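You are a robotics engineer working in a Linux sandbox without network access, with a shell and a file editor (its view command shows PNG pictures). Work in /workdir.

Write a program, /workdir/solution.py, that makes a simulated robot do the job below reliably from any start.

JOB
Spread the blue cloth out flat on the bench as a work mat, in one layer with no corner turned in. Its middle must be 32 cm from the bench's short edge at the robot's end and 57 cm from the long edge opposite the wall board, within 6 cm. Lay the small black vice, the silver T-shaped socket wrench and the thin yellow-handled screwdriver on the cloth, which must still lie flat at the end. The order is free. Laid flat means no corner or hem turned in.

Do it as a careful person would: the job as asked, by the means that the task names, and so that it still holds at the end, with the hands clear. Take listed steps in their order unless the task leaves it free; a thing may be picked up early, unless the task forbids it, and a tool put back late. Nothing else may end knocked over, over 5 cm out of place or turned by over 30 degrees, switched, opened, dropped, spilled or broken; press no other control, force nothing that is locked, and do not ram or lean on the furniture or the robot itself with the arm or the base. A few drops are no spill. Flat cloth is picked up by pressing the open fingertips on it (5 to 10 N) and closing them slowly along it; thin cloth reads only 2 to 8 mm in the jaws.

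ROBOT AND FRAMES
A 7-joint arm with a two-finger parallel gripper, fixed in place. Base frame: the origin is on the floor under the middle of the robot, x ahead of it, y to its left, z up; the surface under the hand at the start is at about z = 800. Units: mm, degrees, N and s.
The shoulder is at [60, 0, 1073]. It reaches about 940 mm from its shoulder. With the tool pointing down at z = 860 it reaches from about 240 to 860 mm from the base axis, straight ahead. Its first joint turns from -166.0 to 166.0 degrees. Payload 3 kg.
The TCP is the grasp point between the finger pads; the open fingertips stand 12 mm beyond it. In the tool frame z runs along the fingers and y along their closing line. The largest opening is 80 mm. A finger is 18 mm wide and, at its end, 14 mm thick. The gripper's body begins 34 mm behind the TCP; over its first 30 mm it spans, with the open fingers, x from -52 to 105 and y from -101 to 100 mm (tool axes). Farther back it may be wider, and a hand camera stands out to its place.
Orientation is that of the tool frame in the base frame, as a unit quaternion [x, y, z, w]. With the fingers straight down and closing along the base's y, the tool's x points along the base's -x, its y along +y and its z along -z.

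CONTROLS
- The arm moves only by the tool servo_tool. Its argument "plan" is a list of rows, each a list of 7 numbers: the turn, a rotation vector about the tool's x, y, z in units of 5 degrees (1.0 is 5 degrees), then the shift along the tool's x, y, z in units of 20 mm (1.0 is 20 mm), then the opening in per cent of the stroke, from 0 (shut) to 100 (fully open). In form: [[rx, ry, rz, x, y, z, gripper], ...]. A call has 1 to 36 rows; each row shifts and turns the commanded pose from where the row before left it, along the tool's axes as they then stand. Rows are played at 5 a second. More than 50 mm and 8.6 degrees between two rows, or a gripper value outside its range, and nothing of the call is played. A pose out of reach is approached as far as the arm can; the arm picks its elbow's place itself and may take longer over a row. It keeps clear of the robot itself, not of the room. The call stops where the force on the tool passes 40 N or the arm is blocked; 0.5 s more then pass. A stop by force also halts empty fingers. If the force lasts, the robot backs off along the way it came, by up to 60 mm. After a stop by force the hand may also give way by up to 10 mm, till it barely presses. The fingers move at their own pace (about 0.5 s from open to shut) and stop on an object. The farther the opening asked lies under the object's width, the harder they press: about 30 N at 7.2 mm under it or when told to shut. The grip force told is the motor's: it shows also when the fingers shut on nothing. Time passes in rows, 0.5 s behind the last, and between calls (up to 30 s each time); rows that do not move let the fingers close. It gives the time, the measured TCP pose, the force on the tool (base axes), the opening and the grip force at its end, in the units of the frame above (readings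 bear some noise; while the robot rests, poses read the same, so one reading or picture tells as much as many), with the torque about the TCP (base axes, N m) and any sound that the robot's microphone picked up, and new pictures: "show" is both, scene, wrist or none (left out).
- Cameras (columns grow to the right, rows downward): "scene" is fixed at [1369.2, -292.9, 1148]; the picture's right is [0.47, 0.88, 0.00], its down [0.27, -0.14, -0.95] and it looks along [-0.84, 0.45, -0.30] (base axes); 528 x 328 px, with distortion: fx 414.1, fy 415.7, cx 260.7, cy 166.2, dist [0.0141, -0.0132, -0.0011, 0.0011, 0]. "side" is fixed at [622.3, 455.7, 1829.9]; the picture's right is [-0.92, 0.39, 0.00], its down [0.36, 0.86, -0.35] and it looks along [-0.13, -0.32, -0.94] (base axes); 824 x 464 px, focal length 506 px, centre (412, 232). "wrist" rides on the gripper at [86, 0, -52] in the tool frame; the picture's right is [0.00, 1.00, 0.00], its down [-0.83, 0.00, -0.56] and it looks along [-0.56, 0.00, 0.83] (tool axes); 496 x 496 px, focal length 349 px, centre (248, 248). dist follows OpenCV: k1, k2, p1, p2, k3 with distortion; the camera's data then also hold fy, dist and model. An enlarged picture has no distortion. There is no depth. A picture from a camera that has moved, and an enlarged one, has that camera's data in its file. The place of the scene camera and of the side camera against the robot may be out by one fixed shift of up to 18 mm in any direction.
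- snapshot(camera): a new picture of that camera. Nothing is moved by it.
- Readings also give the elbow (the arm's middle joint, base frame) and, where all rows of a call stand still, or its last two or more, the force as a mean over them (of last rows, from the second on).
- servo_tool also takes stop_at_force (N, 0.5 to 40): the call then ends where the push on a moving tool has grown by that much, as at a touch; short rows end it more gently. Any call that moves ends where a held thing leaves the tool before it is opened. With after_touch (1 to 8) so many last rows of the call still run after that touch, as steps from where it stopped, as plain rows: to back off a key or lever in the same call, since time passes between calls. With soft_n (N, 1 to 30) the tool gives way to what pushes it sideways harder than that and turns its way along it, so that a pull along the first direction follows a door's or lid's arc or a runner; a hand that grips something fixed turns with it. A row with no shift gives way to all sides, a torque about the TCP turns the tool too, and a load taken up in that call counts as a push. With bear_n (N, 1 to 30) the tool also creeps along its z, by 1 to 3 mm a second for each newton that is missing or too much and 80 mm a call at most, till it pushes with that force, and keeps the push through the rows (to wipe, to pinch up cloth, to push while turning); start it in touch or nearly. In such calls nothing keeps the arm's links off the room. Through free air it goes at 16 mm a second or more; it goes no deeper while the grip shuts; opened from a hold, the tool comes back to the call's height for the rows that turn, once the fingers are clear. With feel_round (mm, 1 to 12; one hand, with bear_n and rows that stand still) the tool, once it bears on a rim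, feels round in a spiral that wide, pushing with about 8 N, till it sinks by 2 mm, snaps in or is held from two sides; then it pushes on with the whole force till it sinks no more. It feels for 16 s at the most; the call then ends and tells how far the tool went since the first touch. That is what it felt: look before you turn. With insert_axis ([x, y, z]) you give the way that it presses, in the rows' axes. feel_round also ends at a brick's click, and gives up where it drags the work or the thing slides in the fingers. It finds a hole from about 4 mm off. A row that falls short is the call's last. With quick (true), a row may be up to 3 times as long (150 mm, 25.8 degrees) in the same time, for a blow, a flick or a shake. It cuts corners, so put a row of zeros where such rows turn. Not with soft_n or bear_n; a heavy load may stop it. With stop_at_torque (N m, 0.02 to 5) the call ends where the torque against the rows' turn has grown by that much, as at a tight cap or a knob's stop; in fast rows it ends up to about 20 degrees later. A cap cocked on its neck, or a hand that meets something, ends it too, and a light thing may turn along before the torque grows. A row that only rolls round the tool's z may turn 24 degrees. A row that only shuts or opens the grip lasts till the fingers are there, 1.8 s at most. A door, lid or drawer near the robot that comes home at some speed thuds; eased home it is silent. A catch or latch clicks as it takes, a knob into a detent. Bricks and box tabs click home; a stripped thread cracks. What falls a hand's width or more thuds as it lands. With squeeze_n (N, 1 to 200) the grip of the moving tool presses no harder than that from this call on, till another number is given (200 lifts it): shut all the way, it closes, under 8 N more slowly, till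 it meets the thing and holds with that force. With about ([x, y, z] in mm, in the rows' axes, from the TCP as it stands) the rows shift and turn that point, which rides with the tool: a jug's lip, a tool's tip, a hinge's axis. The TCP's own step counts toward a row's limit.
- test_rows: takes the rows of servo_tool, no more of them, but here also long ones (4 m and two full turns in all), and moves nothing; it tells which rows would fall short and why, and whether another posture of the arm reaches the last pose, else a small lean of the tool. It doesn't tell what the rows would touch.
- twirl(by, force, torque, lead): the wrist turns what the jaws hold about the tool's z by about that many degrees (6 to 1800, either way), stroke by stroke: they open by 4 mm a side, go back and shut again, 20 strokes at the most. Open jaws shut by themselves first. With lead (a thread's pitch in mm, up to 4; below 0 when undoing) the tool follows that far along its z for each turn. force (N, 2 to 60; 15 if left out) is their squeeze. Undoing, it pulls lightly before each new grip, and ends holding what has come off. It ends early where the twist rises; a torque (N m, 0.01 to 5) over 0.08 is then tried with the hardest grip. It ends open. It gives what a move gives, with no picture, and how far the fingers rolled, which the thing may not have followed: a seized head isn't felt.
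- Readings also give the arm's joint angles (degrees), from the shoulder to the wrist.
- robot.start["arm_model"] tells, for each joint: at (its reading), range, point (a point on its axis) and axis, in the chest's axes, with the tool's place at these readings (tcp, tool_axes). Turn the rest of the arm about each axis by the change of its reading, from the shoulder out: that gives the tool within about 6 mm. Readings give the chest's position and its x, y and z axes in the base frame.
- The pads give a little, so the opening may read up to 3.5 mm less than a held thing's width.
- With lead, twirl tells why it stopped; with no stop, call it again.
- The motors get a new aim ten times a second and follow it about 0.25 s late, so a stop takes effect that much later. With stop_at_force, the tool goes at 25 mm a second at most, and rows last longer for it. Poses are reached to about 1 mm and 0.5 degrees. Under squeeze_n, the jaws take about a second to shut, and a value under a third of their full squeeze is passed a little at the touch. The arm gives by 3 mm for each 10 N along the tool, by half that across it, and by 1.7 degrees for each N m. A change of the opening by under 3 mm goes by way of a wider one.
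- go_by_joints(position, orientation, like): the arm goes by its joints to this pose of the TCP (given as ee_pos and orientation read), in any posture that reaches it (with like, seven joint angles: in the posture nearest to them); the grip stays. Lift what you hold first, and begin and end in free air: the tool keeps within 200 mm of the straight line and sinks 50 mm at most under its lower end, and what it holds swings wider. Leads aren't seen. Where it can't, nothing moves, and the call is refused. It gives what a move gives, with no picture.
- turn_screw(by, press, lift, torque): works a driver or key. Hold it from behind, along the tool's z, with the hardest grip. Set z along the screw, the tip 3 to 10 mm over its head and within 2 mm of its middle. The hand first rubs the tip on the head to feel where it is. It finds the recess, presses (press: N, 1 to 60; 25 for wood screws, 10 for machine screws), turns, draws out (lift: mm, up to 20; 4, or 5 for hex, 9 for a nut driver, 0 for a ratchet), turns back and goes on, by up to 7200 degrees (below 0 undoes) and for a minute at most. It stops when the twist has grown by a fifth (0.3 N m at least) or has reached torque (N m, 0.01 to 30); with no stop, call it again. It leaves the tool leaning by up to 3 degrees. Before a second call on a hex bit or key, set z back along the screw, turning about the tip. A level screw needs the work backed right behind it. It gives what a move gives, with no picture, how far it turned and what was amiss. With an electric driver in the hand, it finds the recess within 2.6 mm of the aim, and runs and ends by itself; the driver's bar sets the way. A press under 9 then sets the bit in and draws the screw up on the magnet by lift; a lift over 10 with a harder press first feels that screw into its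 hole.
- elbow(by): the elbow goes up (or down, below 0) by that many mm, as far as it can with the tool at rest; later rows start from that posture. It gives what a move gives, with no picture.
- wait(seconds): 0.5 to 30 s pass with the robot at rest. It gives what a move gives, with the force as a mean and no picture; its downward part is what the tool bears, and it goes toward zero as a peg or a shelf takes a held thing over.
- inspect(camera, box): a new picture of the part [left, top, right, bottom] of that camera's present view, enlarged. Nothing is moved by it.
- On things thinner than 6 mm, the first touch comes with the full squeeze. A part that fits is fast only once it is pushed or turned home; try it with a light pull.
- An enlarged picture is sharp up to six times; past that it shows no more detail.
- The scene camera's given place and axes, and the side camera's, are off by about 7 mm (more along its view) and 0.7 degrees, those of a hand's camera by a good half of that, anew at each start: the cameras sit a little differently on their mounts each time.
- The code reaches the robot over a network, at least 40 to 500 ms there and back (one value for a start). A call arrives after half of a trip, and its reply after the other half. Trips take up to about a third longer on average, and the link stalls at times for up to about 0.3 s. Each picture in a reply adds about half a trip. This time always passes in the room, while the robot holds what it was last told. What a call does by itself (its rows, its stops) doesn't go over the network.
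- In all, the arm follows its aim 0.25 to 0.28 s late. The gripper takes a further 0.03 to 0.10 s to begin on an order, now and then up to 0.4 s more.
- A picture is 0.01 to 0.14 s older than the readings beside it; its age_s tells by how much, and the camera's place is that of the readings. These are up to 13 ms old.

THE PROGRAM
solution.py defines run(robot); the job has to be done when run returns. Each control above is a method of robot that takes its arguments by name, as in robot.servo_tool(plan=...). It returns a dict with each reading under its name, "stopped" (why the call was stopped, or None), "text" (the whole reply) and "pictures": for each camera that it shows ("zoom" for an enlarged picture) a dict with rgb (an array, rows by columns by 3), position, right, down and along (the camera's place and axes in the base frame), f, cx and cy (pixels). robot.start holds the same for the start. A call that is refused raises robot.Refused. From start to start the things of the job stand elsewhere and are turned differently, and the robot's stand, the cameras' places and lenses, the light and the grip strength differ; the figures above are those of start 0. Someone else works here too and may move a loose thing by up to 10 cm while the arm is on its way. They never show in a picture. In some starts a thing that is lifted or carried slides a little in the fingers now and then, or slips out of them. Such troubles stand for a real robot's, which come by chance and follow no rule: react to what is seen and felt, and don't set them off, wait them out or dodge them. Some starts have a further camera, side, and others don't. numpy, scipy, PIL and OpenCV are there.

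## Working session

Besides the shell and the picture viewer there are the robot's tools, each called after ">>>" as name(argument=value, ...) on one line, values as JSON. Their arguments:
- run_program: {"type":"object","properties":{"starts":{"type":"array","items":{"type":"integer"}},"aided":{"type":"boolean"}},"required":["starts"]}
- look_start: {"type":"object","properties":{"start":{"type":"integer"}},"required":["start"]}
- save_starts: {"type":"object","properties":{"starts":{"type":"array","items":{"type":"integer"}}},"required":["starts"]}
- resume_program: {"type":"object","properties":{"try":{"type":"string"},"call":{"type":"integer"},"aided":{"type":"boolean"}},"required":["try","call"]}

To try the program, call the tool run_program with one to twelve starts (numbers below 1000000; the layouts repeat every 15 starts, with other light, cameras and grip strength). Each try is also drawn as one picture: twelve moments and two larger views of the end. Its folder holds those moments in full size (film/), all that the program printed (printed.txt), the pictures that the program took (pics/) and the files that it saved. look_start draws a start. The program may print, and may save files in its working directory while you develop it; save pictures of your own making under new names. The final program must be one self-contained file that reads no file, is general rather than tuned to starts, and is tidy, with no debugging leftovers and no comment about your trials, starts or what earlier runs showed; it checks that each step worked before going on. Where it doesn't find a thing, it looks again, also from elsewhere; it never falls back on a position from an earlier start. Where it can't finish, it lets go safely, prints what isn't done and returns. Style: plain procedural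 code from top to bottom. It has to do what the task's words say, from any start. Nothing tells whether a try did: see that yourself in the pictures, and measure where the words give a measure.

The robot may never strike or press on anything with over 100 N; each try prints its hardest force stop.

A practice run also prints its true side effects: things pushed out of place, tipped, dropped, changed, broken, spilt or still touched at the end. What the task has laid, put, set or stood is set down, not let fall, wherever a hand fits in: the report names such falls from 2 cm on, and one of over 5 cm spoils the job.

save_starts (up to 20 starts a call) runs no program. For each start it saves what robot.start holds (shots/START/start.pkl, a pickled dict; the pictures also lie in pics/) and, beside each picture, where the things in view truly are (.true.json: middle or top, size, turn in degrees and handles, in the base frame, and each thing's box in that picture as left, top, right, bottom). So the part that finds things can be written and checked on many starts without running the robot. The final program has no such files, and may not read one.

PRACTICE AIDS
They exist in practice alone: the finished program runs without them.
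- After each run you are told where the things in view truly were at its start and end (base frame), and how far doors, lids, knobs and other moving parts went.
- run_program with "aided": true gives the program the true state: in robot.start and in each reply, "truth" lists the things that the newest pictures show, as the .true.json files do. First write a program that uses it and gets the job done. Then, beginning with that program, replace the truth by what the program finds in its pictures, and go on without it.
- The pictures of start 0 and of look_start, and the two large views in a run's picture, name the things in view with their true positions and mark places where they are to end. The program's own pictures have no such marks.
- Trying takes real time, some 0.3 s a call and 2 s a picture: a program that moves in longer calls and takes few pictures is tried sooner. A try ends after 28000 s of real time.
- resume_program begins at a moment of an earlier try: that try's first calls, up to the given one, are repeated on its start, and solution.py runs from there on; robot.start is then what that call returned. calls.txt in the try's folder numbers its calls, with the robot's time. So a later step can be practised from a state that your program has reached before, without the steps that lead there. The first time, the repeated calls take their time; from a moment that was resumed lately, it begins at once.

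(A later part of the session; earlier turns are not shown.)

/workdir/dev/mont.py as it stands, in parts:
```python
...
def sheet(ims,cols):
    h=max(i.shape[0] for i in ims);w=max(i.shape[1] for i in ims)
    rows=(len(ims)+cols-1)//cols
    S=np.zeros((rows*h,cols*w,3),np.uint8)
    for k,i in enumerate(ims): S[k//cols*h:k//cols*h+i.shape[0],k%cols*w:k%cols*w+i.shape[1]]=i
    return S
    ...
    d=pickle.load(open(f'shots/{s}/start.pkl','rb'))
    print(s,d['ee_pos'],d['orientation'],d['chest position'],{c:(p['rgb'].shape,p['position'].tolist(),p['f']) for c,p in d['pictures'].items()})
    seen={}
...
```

View /workdir/dev/m_side0.png

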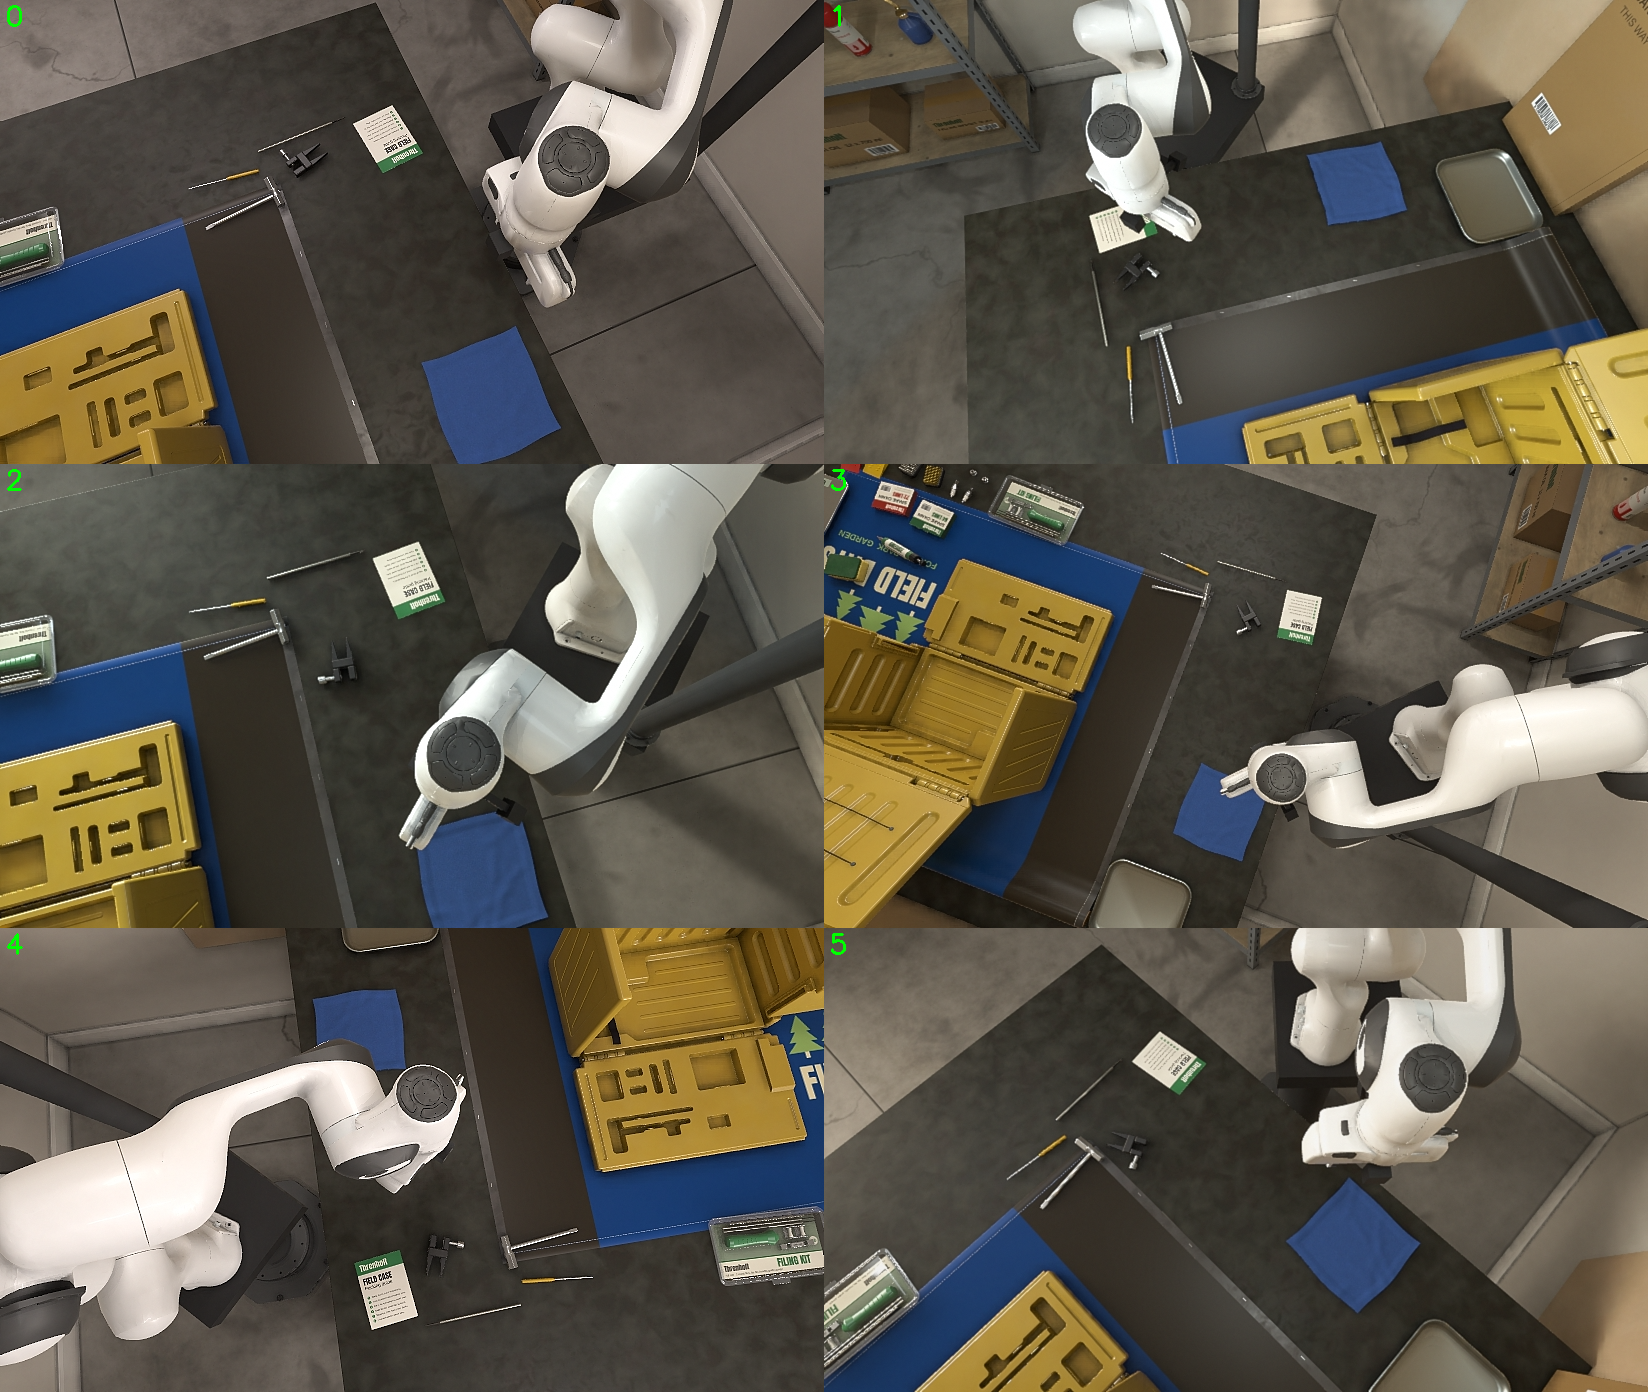

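View /workdir/dev/m_scene0.png

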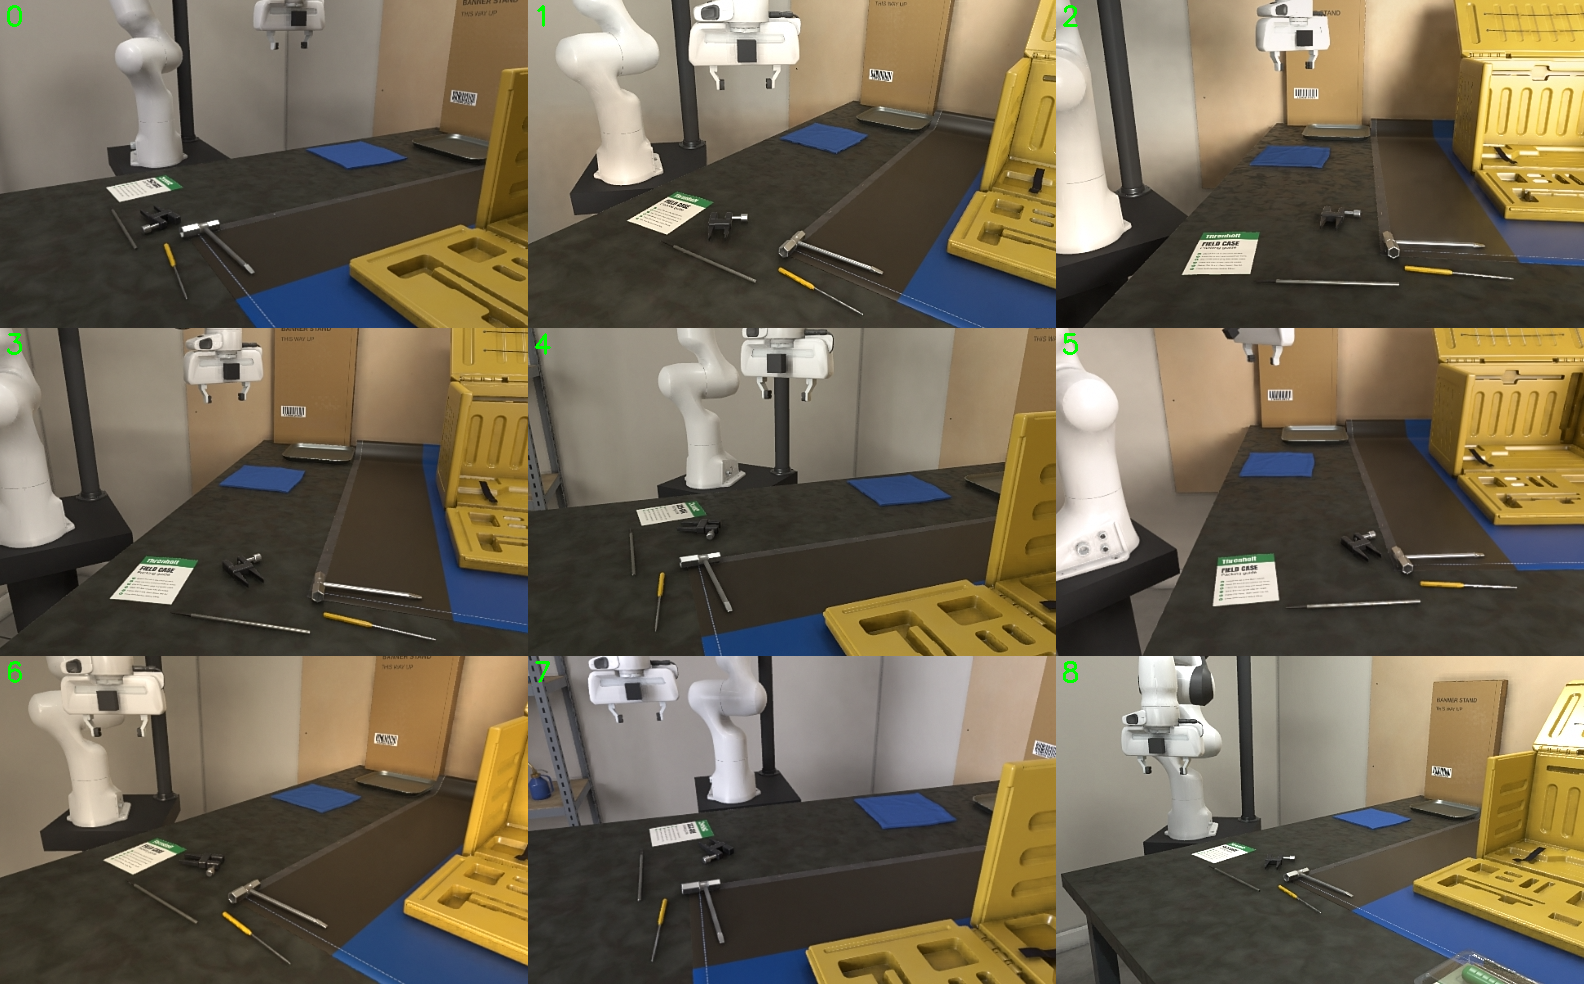

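View /workdir/dev/m_wrist0.png

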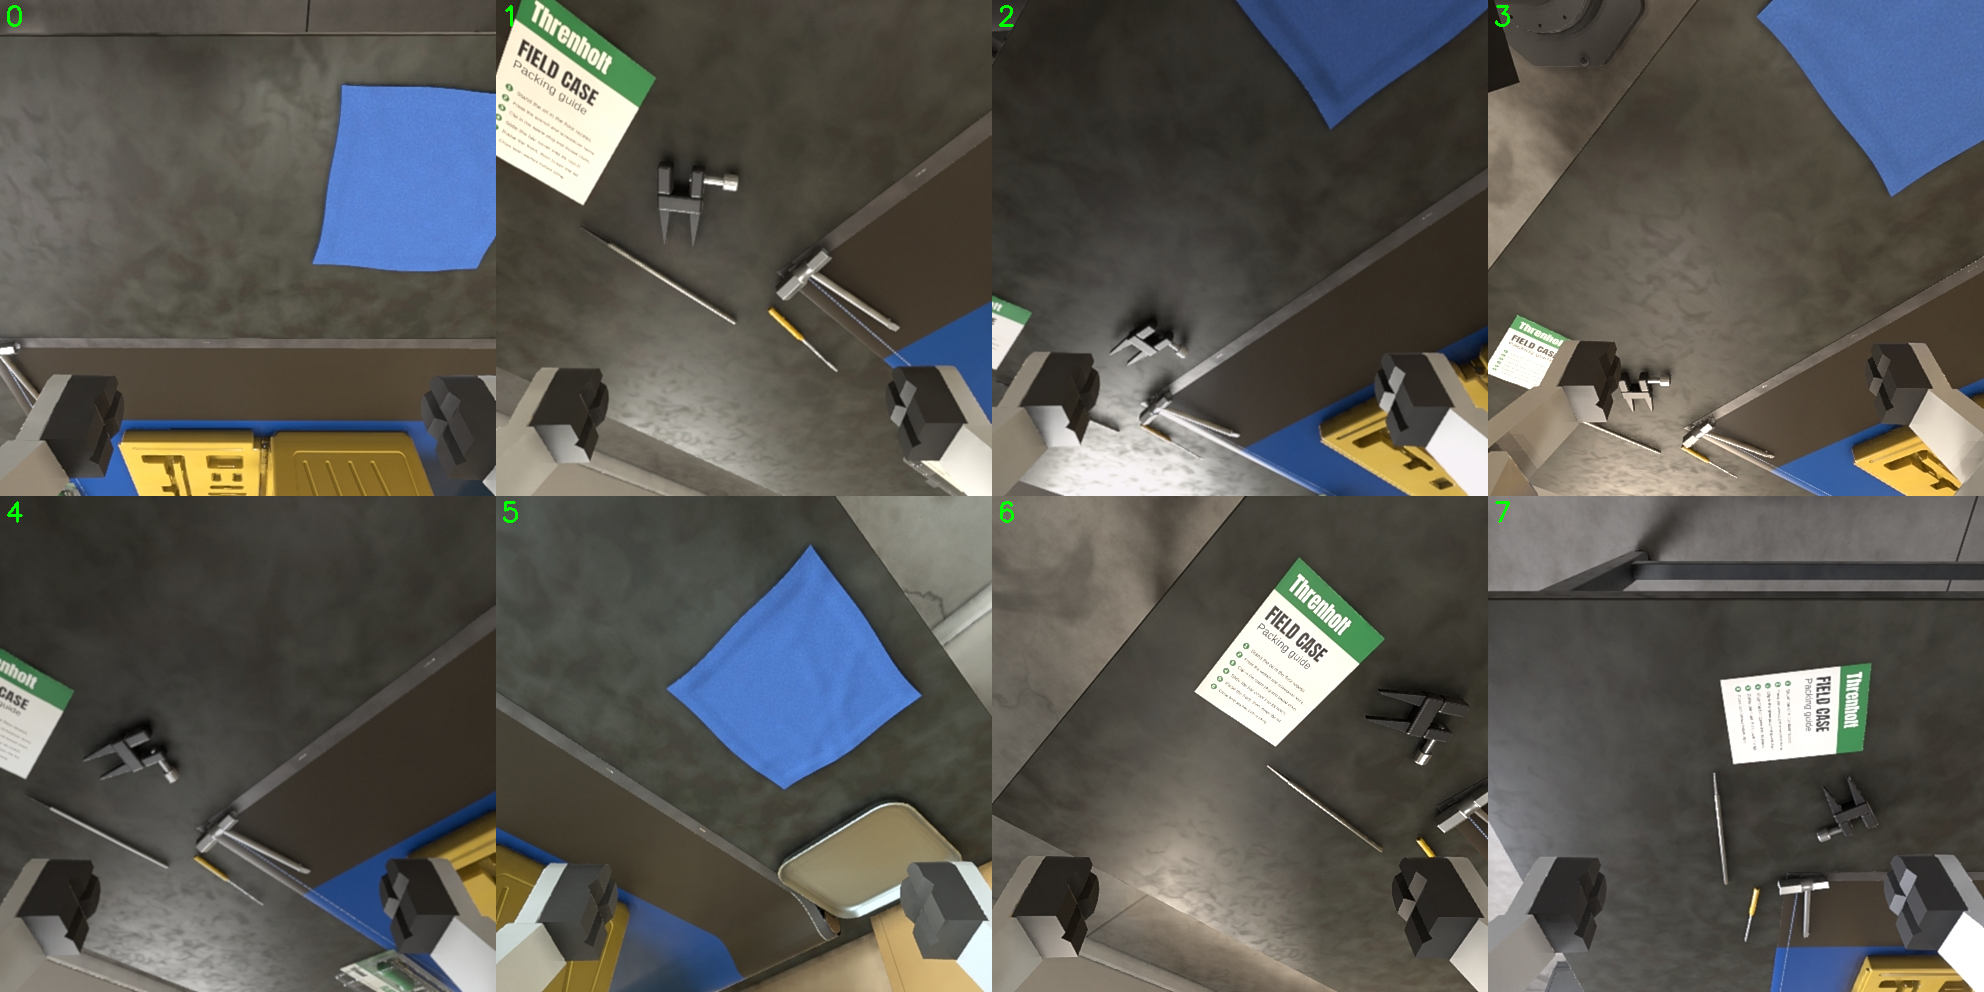

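```bash
cd /workdir; cat > dev/util.py <<'E'
import pickle,numpy as np,cv2,json,glob
from mont import sheet
def project(p,P):
    d=np.asarray(P,float)-np.asarray(p['position'],float)
    z=d@np.asarray(p['along']); x=d@np.asarray(p['right'])/z; y=d@np.asarray(p['down'])/z
    if p.get('dist') is not None:
        k1,k2,p1,p2,k3=p['dist']; r2=x*x+y*y; g=1+k1*r2+k2*r2*r2+k3*r2**3
        x,y=x*g+2*p1*x*y+p2*(r2+2*x*x), y*g+p1*(r2+2*y*y)+2*p2*x*y
    u=p['f']*x+p['cx']; v=p.get('fy',p['f'])*y+p['cy']
    return np.where(z>1,u,-1e4),np.where(z>1,v,-1e4)
def load(s): return pickle.load(open(f'/workdir/shots/{s}/start.pkl','rb'))
def truth(s):
    seen={}
    for f in glob.glob(f'/workdir/shots/{s}/pics/*.true.json'):
        for t in json.load(open(f))['things']: seen[t['name']]=t
    return seen
def frame(s):
    b=truth(s)['bench left side']; a=np.radians(b['yaw'])
    return np.array(b['top'][:2]),np.array([np.cos(a),np.sin(a)]),np.array([-np.sin(a),np.cos(a)])
def ortho(p,o,ex,ey,xr,yr,res,z=800):
    X,Y=np.meshgrid(np.arange(xr[0],xr[1],res),np.arange(yr[1],yr[0],-res))
    P=np.dstack([o[0]+X*ex[0]+Y*ey[0],o[1]+X*ex[1]+Y*ey[1],np.full(X.shape,z)])
    u,v=project(p,P)
    return cv2.remap(p['rgb'],(u-0.5).astype('f4'),(v-0.5).astype('f4'),cv2.INTER_LINEAR)
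def loadpic(path):
    p=json.load(open(path.replace('.png','.json')))
    p['rgb']=cv2.imread(path)[:,:,::-1].copy()
    for k in ('position','right','down','along'): p[k]=np.array(p[k],float)
    return p
E
cat > dev/o1.py <<'E'
from util import *
ims=[]
for s in (0,1,3,4,5,7):
    d=load(s); o,ex,ey=frame(s)
    im=ortho(d['pictures']['side'],o,ex,ey,(-700,600),(-750,950),2.0)[:,:,::-1].copy()
    f=lambda x,y:(int((x+700)/2),int((950-y)/2))
    cv2.line(im,f(-320,-570),f(-320,900),(0,255,0),1);cv2.line(im,f(-320,-570),f(600,-570),(0,255,0),1)
    cv2.rectangle(im,f(-103,-103),f(103,103),(0,255,255),1)
    cv2.circle(im,f(-o@ex,-o@ey),5,(0,0,255),-1)
    ims.append(im)
cv2.imwrite('/workdir/dev/o.png',sheet(ims,3))
for s in range(15):
    o,ex,ey=frame(s);T=truth(s)
    g=lambda P:(round((P[0]-o[0])*ex[0]+(P[1]-o[1])*ex[1]),round((P[0]-o[0])*ey[0]+(P[1]-o[1])*ey[1]))
    print(s,'robot',g((0,0)),'yaw',T['bench left side']['yaw'],[(n.split()[-1],g(T[n]['centre']),T[n].get('yaw',0)-T['bench left side']['yaw'], round(np.hypot(T[n]['centre'][0]-60,T[n]['centre'][1]))) for n in ('microfibre cloth','stump vice','combination wrench','tuning screwdriver')])
E
cd dev; python3 o1.py
```

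```text
0 robot (-640, -50) yaw 0.0 [('cloth', (-173, 427), 0.0, 627), ('vice', (-11, -194), -74.0, 587), ('wrench', (159, -135), 6.0, 744), ('screwdriver', (180, -219), -5.0, 779)]
1 robot (-590, 0) yaw 45.0 [('cloth', (-173, 427), -45.0, 601), ('vice', (-68, -177), 37.0, 498), ('wrench', (159, -135), 6.0, 712), ('screwdriver', (180, -218), -5.0, 749)]
2 robot (-590, 0) yaw 45.0 [('cloth', (-173, 427), -45.0, 601), ('vice', (-25, -41), -5.0, 522), ('wrench', (159, -135), 6.0, 712), ('screwdriver', (180, -218), -5.0, 749)]
3 robot (-690, 49) yaw 45.0 [('cloth', (-173, 426), -45.0, 633), ('vice', (-55, -132), 47.0, 609), ('wrench', (158, -136), 6.0, 819), ('screwdriver', (180, -219), -5.0, 858)]
4 robot (-641, 0) yaw 45.0 [('cloth', (-174, 427), -45.0, 633), ('vice', (-77, -127), -20.0, 528), ('wrench', (158, -135), 6.0, 762), ('screwdriver', (180, -219), -5.0, 798)]
5 robot (-590, 0) yaw -45.0 [('cloth', (-173, 428), 45.0, 537), ('vice', (14, -95), 27.0, 578), ('wrench', (159, -135), 6.0, 728), ('screwdriver', (180, -218), -5.0, 773)]
6 robot (-690, -49) yaw 45.0 [('cloth', (-173, 428), -45.0, 704), ('vice', (-76, -120), -57.0, 573), ('wrench', (158, -134), 6.0, 807), ('screwdriver', (180, -218), -5.0, 838)]
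7 robot (-640, 0) yaw 0.0 [('cloth', (-173, 427), 0.0, 590), ('vice', (-78, -104), -60.0, 513), ('wrench', (159, -135), 6.0, 751), ('screwdriver', (180, -219), -5.0, 791)]
8 robot (-640, -50) yaw 45.0 [('cloth', (-173, 427), -45.0, 671), ('vice', (-27, -134), 46.0, 572), ('wrench', (159, -135), 6.0, 758), ('screwdriver', (180, -218), -5.0, 788)]
9 robot (-590, 0) yaw 45.0 [('cloth', (-173, 427), -45.0, 601), ('vice', (-10, -16), 40.0, 538), ('wrench', (159, -135), 6.0, 712), ('screwdriver', (180, -218), -5.0, 749)]
10 robot (-590, 0) yaw 45.0 [('cloth', (-173, 427), -45.0, 601), ('vice', (-83, -146), -55.0, 476), ('wrench', (159, -135), 6.0, 712), ('screwdriver', (180, -218), -5.0, 749)]
11 robot (-640, 50) yaw 45.0 [('cloth', (-173, 428), -45.0, 597), ('vice', (6, -179), -34.0, 632), ('wrench', (159, -135), 6.0, 770), ('screwdriver', (180, -218), -5.0, 810)]
12 robot (-689, 50) yaw 45.0 [('cloth', (-173, 427), -45.0, 633), ('vice', (-86, -23), -78.0, 562), ('wrench', (159, -135), 6.0, 819), ('screwdriver', (180, -218), -5.0, 858)]
13 robot (-590, 50) yaw 45.0 [('cloth', (-173, 428), -45.0, 563), ('vice', (-57, -133), 5.0, 511), ('wrench', (158, -134), 6.0, 721), ('screwdriver', (180, -218), -5.0, 763)]
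14 robot (-590, 50) yaw 45.0 [('cloth', (-173, 428), -45.0, 563), ('vice', (-75, -112), -17.0, 488), ('wrench', (158, -134), 6.0, 721), ('screwdriver', (180, -219), -5.0, 762)]
```

View /workdir/dev/o.png

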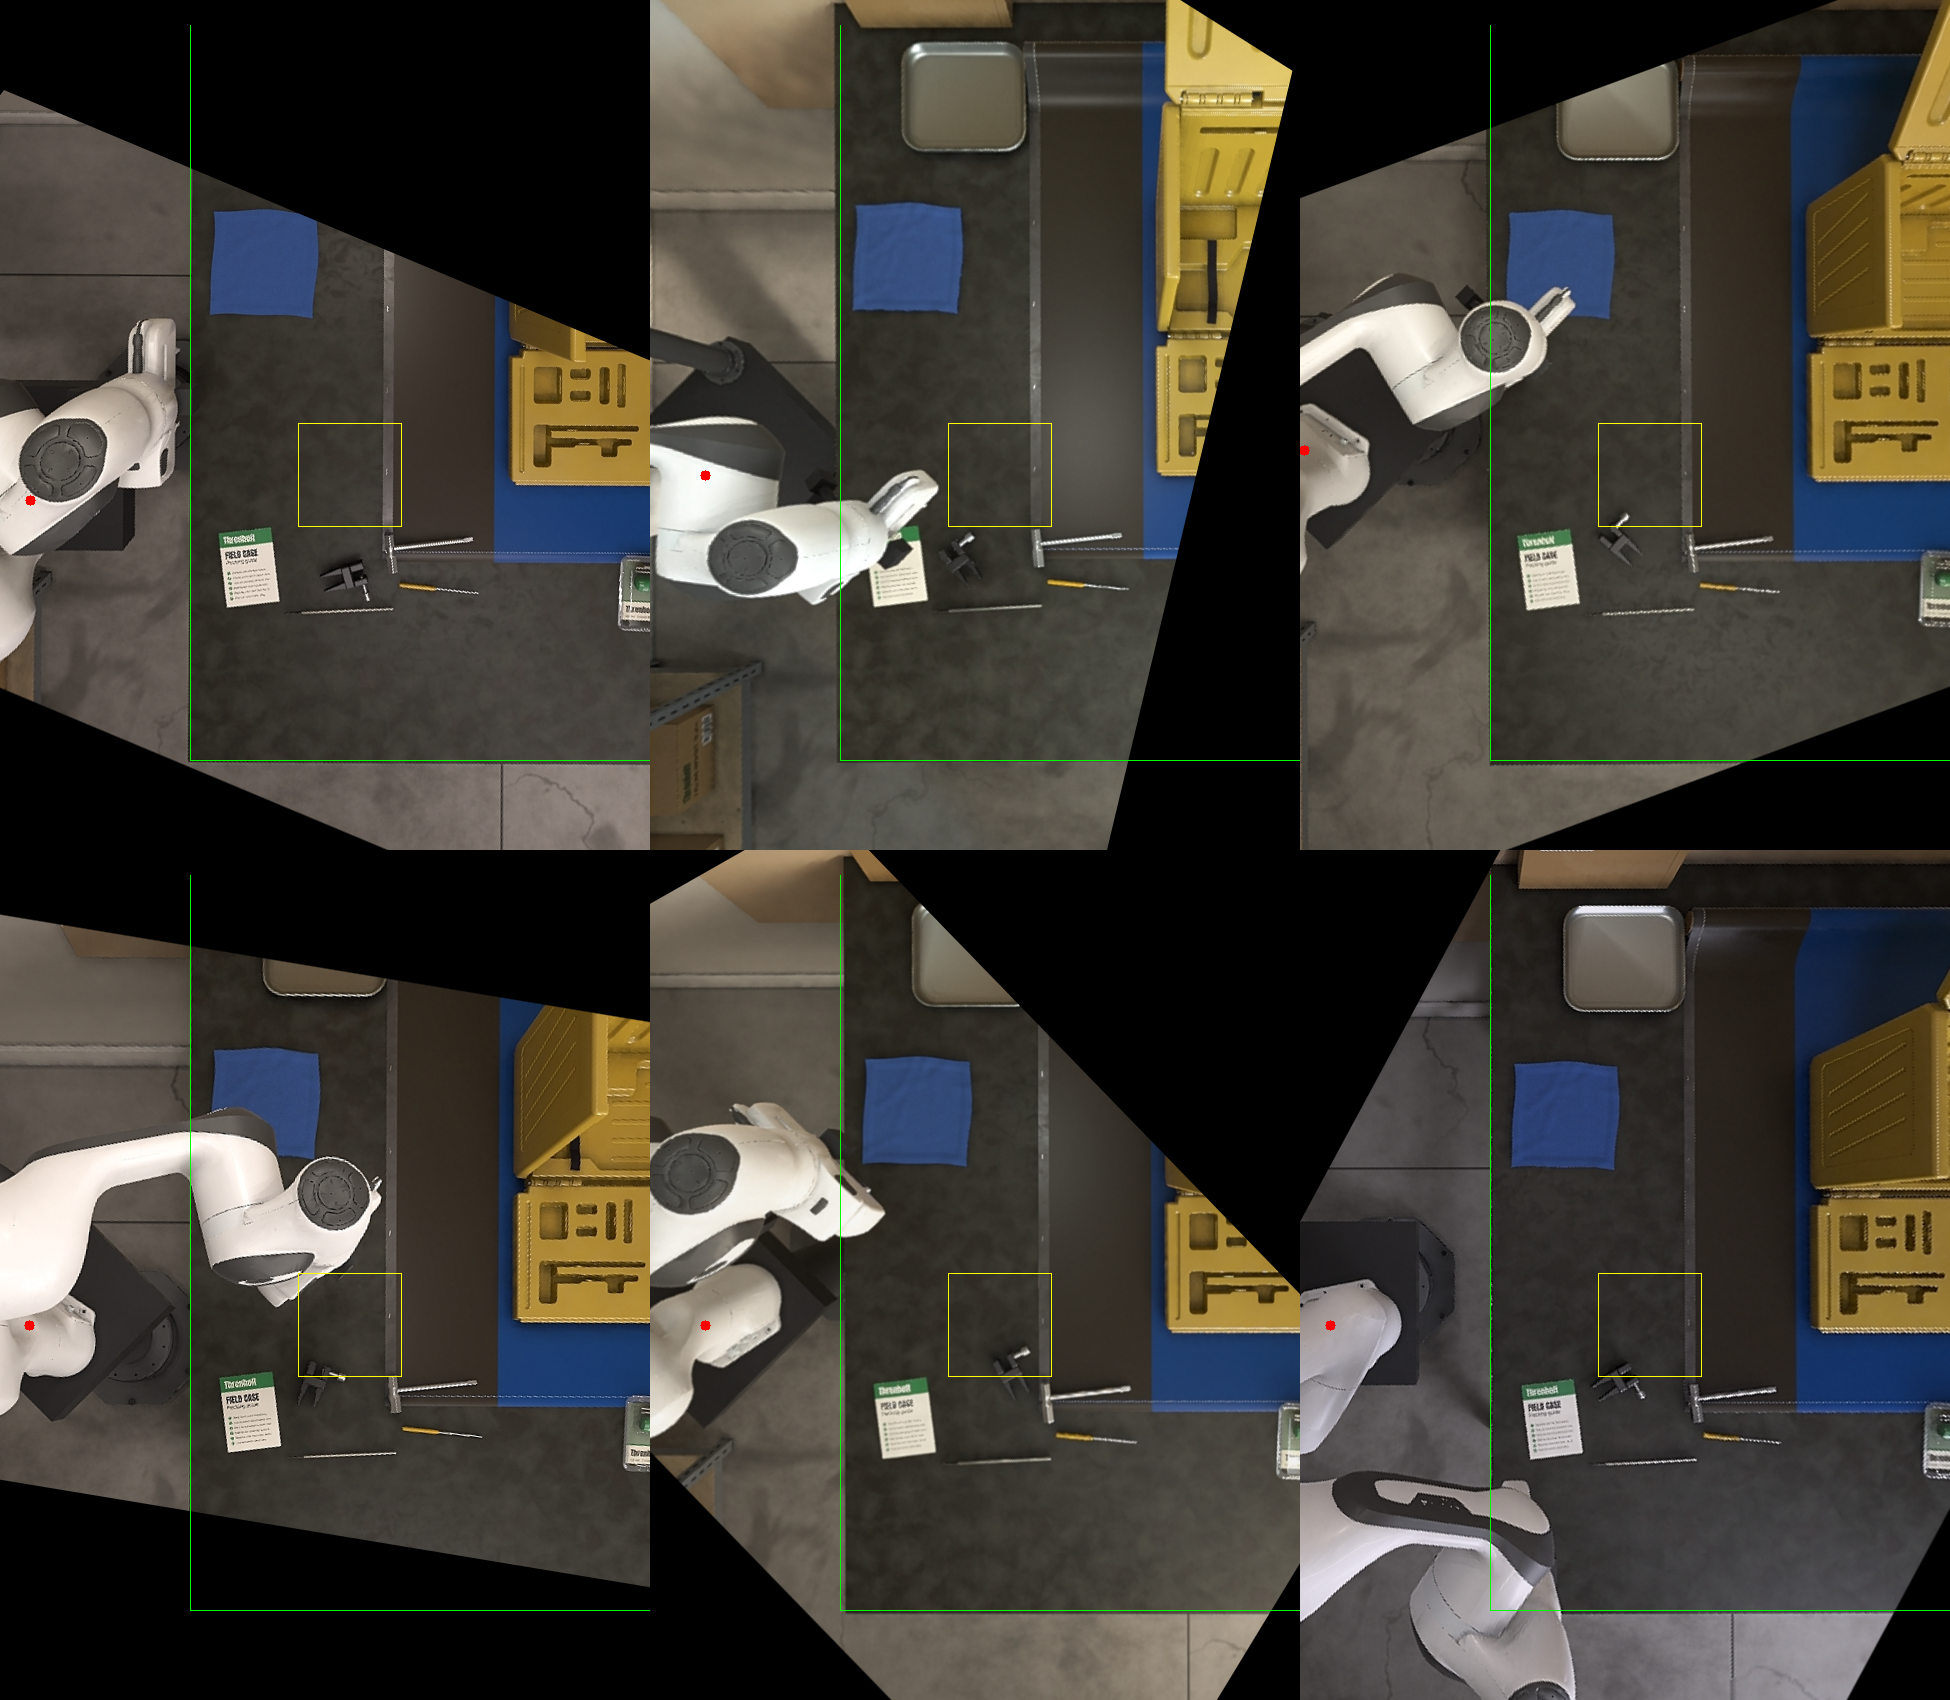

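```bash
cd /workdir; cat > dev/base.py <<'E'
import time
import numpy as np
import cv2
from scipy.spatial.transform import Rotation as Rot

S = {}

def pose():
    r = S['r']
    return np.array(r['ee_pos'], float), Rot.from_quat(r['orientation']).as_matrix()

def down(yaw, tilt=0.0, toward=None):
    a = np.radians(yaw)
    R = np.array([[-np.cos(a), -np.sin(a), 0], [-np.sin(a), np.cos(a), 0], [0, 0, -1.0]])
    if tilt:
        b = np.radians(yaw if toward is None else toward)
        R = Rot.from_rotvec(np.radians(tilt) * np.array([np.sin(b), -np.cos(b), 0])).as_matrix() @ R
    return R

def rows_to(p, R, p1, R1, grip, step=40.0, turn=7.5):
    rv = Rot.from_matrix(R.T @ R1).as_rotvec()
    d = np.asarray(p1, float) - p
    n = int(max(1, np.ceil(np.linalg.norm(d) / step), np.ceil(np.degrees(np.linalg.norm(rv)) / turn)))
    out = []
    for k in range(n):
        Rk = R @ Rot.from_rotvec(rv * k / n).as_matrix()
        out.append([*(np.degrees(rv) / n / 5), *(Rk.T @ d / n / 20), grip])
    return [[float(v) for v in row] for row in out]

def log(tag, r):
    print(tag, 't', r['time_s'], r['ee_pos'], 'F', r['wrist_force'], 'w', r['gripper_width'], r['grasp_force'], 'J', r.get('joint angles'), 'STOP' if r['stopped'] else '', r['stopped'] or '')

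def servo(rows, tag='', **kw):
    for i in range(0, len(rows), 36):
        k = dict(kw)
        if i + 36 < len(rows): k.pop('show', None)
        S['r'] = S['robot'].servo_tool(plan=rows[i:i + 36], **k)
        log(tag, S['r'])
        if S['r']['stopped']: break
    return S['r']

def move(p1, R1=None, grip=None, step=40.0, tag='move', **kw):
    p, R = pose()
    if grip is not None: S['grip'] = grip
    return servo(rows_to(p, R, p1, R if R1 is None else R1, S['grip'], step), tag, **kw)

def things(r):
    return {t['name']: t for t in r.get('truth', [])} if isinstance(r.get('truth'), list) else r.get('truth')
E
cat > dev/e1.py <<'E'

def run(robot):
    S.update(robot=robot, r=robot.start, grip=100)
    print(robot.start['truth'])
    T = things(robot.start)
    b = T['bench left side']; o = np.array(b['top']); a = np.radians(b['yaw'])
    ex = np.array([np.cos(a), np.sin(a), 0]); ey = np.array([-np.sin(a), np.cos(a), 0]); ez = np.array([0, 0, 1.])
    c = np.array(T['microfibre cloth']['centre']); c[2] = 800
    goal = o - 20 * ex
    d = (goal - c) / np.linalg.norm(goal - c)
    g = c - 75 * ey + 20 * ex
    yaw = b['yaw'] + 90
    move(g + 200 * ez, down(yaw), show='wrist')
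    move(g + 30 * ez, down(yaw))
    r = move(g + 5 * ez, down(yaw), step=2, stop_at_force=3, show='both')
    print(r['text'])
    r = servo([[0,0,0,0,0,0,100]] * 5, 'bear', bear_n=4)
    print(r['text'])
    for k in range(4):
        p, R = pose()
        r = move(p + (goal - c) / 4, step=10, bear_n=4, show='both')
        print(r['text'])
        print(things(r).get('microfibre cloth'))
    p, R = pose()
    move(p + 20 * ez, step=5)
    r = move(goal + 280 * ez - 50 * ex, down(b['yaw']), show='both')
    print(things(r).get('microfibre cloth'))
    robot.snapshot(camera='side')
E
cat dev/base.py dev/e1.py > solution.py
```

```text
(no output)
```

>>> run_program(starts=[0], aided=true)

```text
start 0: the program ran to its end; ended at 26 s after 11 calls; force stops 0; side effects: none; picture: runs/003_start0/film.png
truly, at the start (base frame, mm): microfibre cloth middle [467.0, 477.0, 803.0]; bench left side top [640.0, 50.0, 800.0], turned 0.0 degrees; stump vice middle [629.0, -144.0, 808.0], turned -74.0 degrees; combination wrench middle [799.0, -85.0, 807.0], turned 6.0 degrees; tuning screwdriver middle [820.0, -169.0, 803.0], turned -5.0 degrees
truly, at the end (base frame, mm): microfibre cloth middle [619.0, 51.0, 803.0]; bench left side top [640.0, 50.0, 800.0], turned 0.0 degrees; stump vice middle [629.0, -144.0, 808.0], turned -74.0 degrees; combination wrench middle [799.0, -85.0, 807.0], turned 6.0 degrees; tuning screwdriver middle [820.0, -169.0, 803.0], turned -5.0 degrees; packing leaflet middle [440.0, -130.0, 800.0]; stump vice spindle middle [669.0, -158.0, 808.0], slid to 0.0 (shut 0.0, open 12.0); stump vice thumb screw middle [675.0, -180.0, 808.0], turned to -0.0 degrees (shut -3600.0, open 0.0); thick round file middle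 [620.0, -214.0, 803.0], turned 3.0 degrees
truly, parts that move: stump vice spindle slides from 0 (shut) to 12 (open) mm: 0 at the start, 0 to 0 on the way, 0 at the end; stump vice thumb screw turns from -3600 (shut) to 0 (open) degrees: -0 at the start, -0 to -0 on the way, -0 at the end
8, 129.5, 2.9, 26.7, -71.5]  
time_s: 15.0
ee_pos: [562.8, 188.8, 816.2]
orientation: [-0.707, 0.707, 0.001, 0.001]
wrist_force: [0.1, 1.2, 3.7]
torque: [0.0, 0.05, -0.02]
gripper_width: 80.2
grasp_force: 0.0
joint angles: [23.6, 23.8, -2.8, 129.5, 2.9, 26.7, -71.5]
elbow: [248.3, 76.8, 1324.9]
joints allow a turn about the tool's z of: [230.0, -180.0]
chest position: [0.0, 0.0, 1072.9]
chest axes: [[1.0, 0.0, 0.0001], [0.0, 1.0, 0.0], [-0.0001, 0.0, 1.0]]
{'name': 'microfibre cloth', 'centre': [543.0, 264.0, 803.0], 'corners': [[442.0, 367.0, 804.0], [435.0, 161.0, 803.0], [640.0, 155.0, 803.0], [646.0, 361.0, 803.0]], 'top_z': 804.0}
move t 18.1 [601.3, 82.4, 815.8] F [-0.9, 1.0, 5.4] w 80.2 0.1 J [12.5, 25.0, -3.6, 127.3, 3.6, 27.8, -84.0]  
time_s: 18.1
ee_pos: [601.3, 82.4, 815.8]
orientation: [-0.707, 0.707, 0.001, 0.0]
wrist_force: [-0.9, 1.0, 5.4]
torque: [0.01, 0.02, 0.02]
gripper_width: 80.2
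grasp_force: 0.1
joint angles: [12.5, 25.0, -3.6, 127.3, 3.6, 27.8, -84.0]
elbow: [263.6, 41.3, 1325.5]
joints allow a turn about the tool's z of: [240.0, -170.0]
chest position: [0.0, -0.1, 1072.9]
chest axes: [[1.0, 0.0, 0.0001], [0.0, 1.0, 0.0001], [-0.0001, -0.0001, 1.0]]
{'name': 'microfibre cloth', 'centre': [581.0, 157.0, 803.0], 'corners': [[480.0, 260.0, 804.0], [474.0, 54.0, 803.0], [678.0, 49.0, 803.0], [684.0, 255.0, 803.0]], 'top_z': 804.0}
move t 21.1 [639.2, -24.8, 816.0] F [-1.1, 1.3, 4.3] w 80.2 0.1 J [2.0, 28.8, -4.3, 120.4, 4.3, 31.1, -95.4]  
time_s: 21.1
ee_pos: [639.2, -24.8, 816.0]
orientation: [-0.707, 0.707, 0.002, 0.001]
wrist_force: [-1.1, 1.3, 4.3]
torque: [0.03, 0.01, 0.0]
gripper_width: 80.2
grasp_force: 0.1
joint angles: [2.0, 28.8, -4.3, 120.4, 4.3, 31.1, -95.4]
elbow: [285.3, 2.1, 1309.3]
joints allow a turn about the tool's z of: [250.0, -150.0]
chest position: [0.0, 0.0, 1072.9]
chest axes: [[1.0, 0.0, 0.0001], [0.0, 1.0, 0.0], [-0.0001, 0.0, 1.0]]
{'name': 'microfibre cloth', 'centre': [619.0, 51.0, 803.0], 'corners': [[723.0, 147.0, 803.0], [518.0, 153.0, 804.0], [512.0, -53.0, 803.0], [716.0, -56.0, 804.0]], 'top_z': 805.0}
move t 22.6 [639.9, -25.3, 835.0] F [-0.3, 0.3, 0.4] w 80.2 0.1 J [2.1, 26.5, -4.5, 120.7, 3.7, 33.1, -95.1]  
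move t 25.8 [568.5, 50.1, 1079.0] F [-0.2, 0.2, -0.4] w 80.2 0.1 J [14.6, -6.8, -8.6, 125.3, -1.2, 61.1, 7.1]  
{'name': 'microfibre cloth', 'centre': [619.0, 51.0, 803.0], 'corners': [[723.0, 147.0, 803.0], [518.0, 153.0, 804.0], [512.0, -53.0, 803.0], [716.0, -56.0, 804.0]], 'top_z': 805.0}
```

```bash
cd /workdir; ls -R runs/003_start0; head -c 4500 runs/003_start0/printed.txt | tail -c 3600; cat runs/003_start0/calls.txt | cut -c1-200
```

```text
runs/003_start0:
calls.txt
film
film.png
pics
printed.txt
solution.py

runs/003_start0/film:
00_0s.png
01_7s.png
02_7s.png
03_12s.png
04_15s.png
05_15s.png
06_18s.png
07_18s.png
08_21s.png
09_26s.png
10_26s.png
11_26s.png

runs/003_start0/pics:
000_scene.json
000_scene.png
000_side.json
000_side.png
000_wrist.json
000_wrist.png
001_wrist.json
001_wrist.png
003_scene.json
003_scene.png
003_wrist.json
003_wrist.png
005_scene.json
005_scene.png
005_wrist.json
005_wrist.png
006_scene.json
006_scene.png
006_wrist.json
006_wrist.png
007_scene.json
007_scene.png
007_wrist.json
007_wrist.png
008_scene.json
008_scene.png
008_wrist.json
008_wrist.png
010_scene.json
010_scene.png
010_wrist.json
010_wrist.png
011_side.json
011_side.png
9, -1.8, 119.1, 1.6, 33.0, -47.8]  
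move t 7.2 [487.1, 402.4, 816.7] F [-0.1, -0.3, 1.7] w 80.2 0.1 J [44.8, 29.5, -1.5, 118.9, 1.6, 31.6, -47.8] STOP stopped in row 10: the force on the tool changed by as much as was asked; the commanded pose now lies on the row's line, as far along as the tool got
time_s: 7.2
ee_pos: [487.1, 402.4, 816.7]
orientation: [0.707, -0.707, -0.001, 0.0]
wrist_force: [-0.1, -0.3, 1.7]
torque: [0.0, -0.01, -0.01]
gripper_width: 80.2
grasp_force: 0.1
joint angles: [44.8, 29.5, -1.5, 118.9, 1.6, 31.6, -47.8]
elbow: [223.1, 159.2, 1307.1]
joints allow a turn about the tool's z of: [200.0, -200.0]
chest position: [0.1, 0.0, 1072.9]
chest axes: [[1.0, 0.0, 0.0], [0.0, 1.0, 0.0], [0.0, 0.0, 1.0]]
stopped in row 10: the force on the tool changed by as much as was asked; the commanded pose now lies on the row's line, as far along as the tool got
bear t 8.9 [487.0, 402.5, 816.1] F [0.3, -0.8, 4.3] w 80.2 0.0 J [44.8, 29.6, -1.5, 118.9, 1.6, 31.5, -47.8]  
time_s: 8.9
ee_pos: [487.0, 402.5, 816.1]
orientation: [0.707, -0.707, -0.001, 0.0]
wrist_force: [0.3, -0.8, 4.3]
mean force: [-0.39, -0.16, 3.62]
torque: [-0.01, 0.07, -0.02]
gripper_width: 80.2
grasp_force: 0.0
joint angles: [44.8, 29.6, -1.5, 118.9, 1.6, 31.5, -47.8]
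elbow: [223.1, 159.2, 1307.1]
joints allow a turn about the tool's z of: [200.0, -200.0]
chest position: [0.0, -0.1, 1072.9]
chest axes: [[1.0, 0.0, 0.0001], [0.0, 1.0, 0.0001], [-0.0001, -0.0001, 1.0]]
move t 11.9 [525.1, 296.3, 816.2] F [-0.5, 0.7, 3.2] w 80.2 0.1 J [34.6, 25.4, -2.0, 126.6, 2.2, 28.0, -59.1]  
time_s: 11.9
ee_pos: [525.1, 296.3, 816.2]
orientation: [-0.707, 0.707, 0.002, 0.001]
wrist_force: [-0.5, 0.7, 3.2]
torque: [-0.01, 0.04, -0.02]
gripper_width: 80.2
grasp_force: 0.1
joint angles: [34.6, 25.4, -2.0, 126.6, 2.2, 28.0, -59.1]
elbow: [236.1, 115.6, 1319.6]
joints allow a turn about the tool's z of: [220.0, -190.0]
chest position: [0.1, 0.0, 1072.9]
chest axes: [[1.0, 0.0, 0.0], [0.0, 1.0, 0.0], [0.0, 0.0, 1.0]]
{'name': 'microfibre cloth', 'centre': [505.0, 371.0, 803.0], 'corners': [[404.0, 474.0, 804.0], [398.0, 268.0, 803.0], [602.0, 262.0, 803.0], [608.0, 468.0, 803.0]], 'top_z': 804.0}
move t 15.0 [562.8, 188.8, 816.2] F [0.1, 1.2, 3.7] w 80.2 0.0 J [23.6, 23.8, -2.8, 129.5, 2.9, 26.7, -71.5]  
time_s: 15.0
ee_pos: [562.8, 188.8, 816.2]
orientation: [-0.707, 0.707, 0.001, 0.001]
wrist_force: [0.1, 1.2, 3.7]
torque: [0.0, 0.05, -0.02]
gripper_width: 80.2
grasp_force: 0.0
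joint angles: [23.6, 23.8, -2.8, 129.5, 2.9, 26.7, -71.5]
elbow: [248.3, 76.8, 1324.9]
joints allow a turn about the tool's z of: [230.0, -180.0]
chest position: [0.0, 0.0, 1072.9]
chest axes: [[1.0, 0.0, 0.0001], [0.0, 1.0, 0.0], [-0.0001, 0.0, 1.0]]
{'name': 'microfibre cloth', 'centre': [543.0, 264.0, 803.0], 'corners': [[442.0, 367.0, 804.0], [435.0, 161.0, 803.0], [640.0, 155.0, 803.0], [646.0, 361.0, 803.0]], 'top_z': 804.0}
move t 18.1 [601.3, 82.4, 815.8] F [-0.9, 1.0, 5.4] w 80.2 0.1 J [12.5, 25.0, -3.6, 127.3, 3.6, 27.8, -84.0]  
time_s: 18.1
ee_pos: [601.3, 82.4, 815.8]
orientation: [-0.707, 0.707, 0.001, 0.0]
wrist_force: [-0.9, 1.0, 5.4]
torque: [0.01, 0.02, 0.02]
gripper_width: 80.2
grasp_force: 0.1
joint angles: [12.5, 25.0, -3.6, 127.3, 3.6, 27.8, -84.0]
elbow: [263.6, 41.3, 1325.5]
joints allow a turn about the tool's z of: [240.0, -170.0]
chest position: [0.0, -0.1, 1072.9]
chest axes: [[1.0, 0.0, 0.0001], [0.0, 1.0, 0.0001], [-0.0001, -0.0001, 1.0]]
{'name': 'microfibre cloth', 'centre': [581.0, 157.0, 803.0], 'corners': [[480.0, 260.0, 804.0], [474.0, 54.0, 803.0], [678.0, 49.0, 803.0], [1 3.0 s servo_tool
2 4.7 s servo_tool
3 7.2 s servo_tool
4 8.9 s servo_tool
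5 11.9 s servo_tool
6 15.0 s servo_tool
7 18.1 s servo_tool
8 21.1 s servo_tool
9 22.6 s servo_tool
10 25.8 s servo_tool
11 26.0 s snapshot
```

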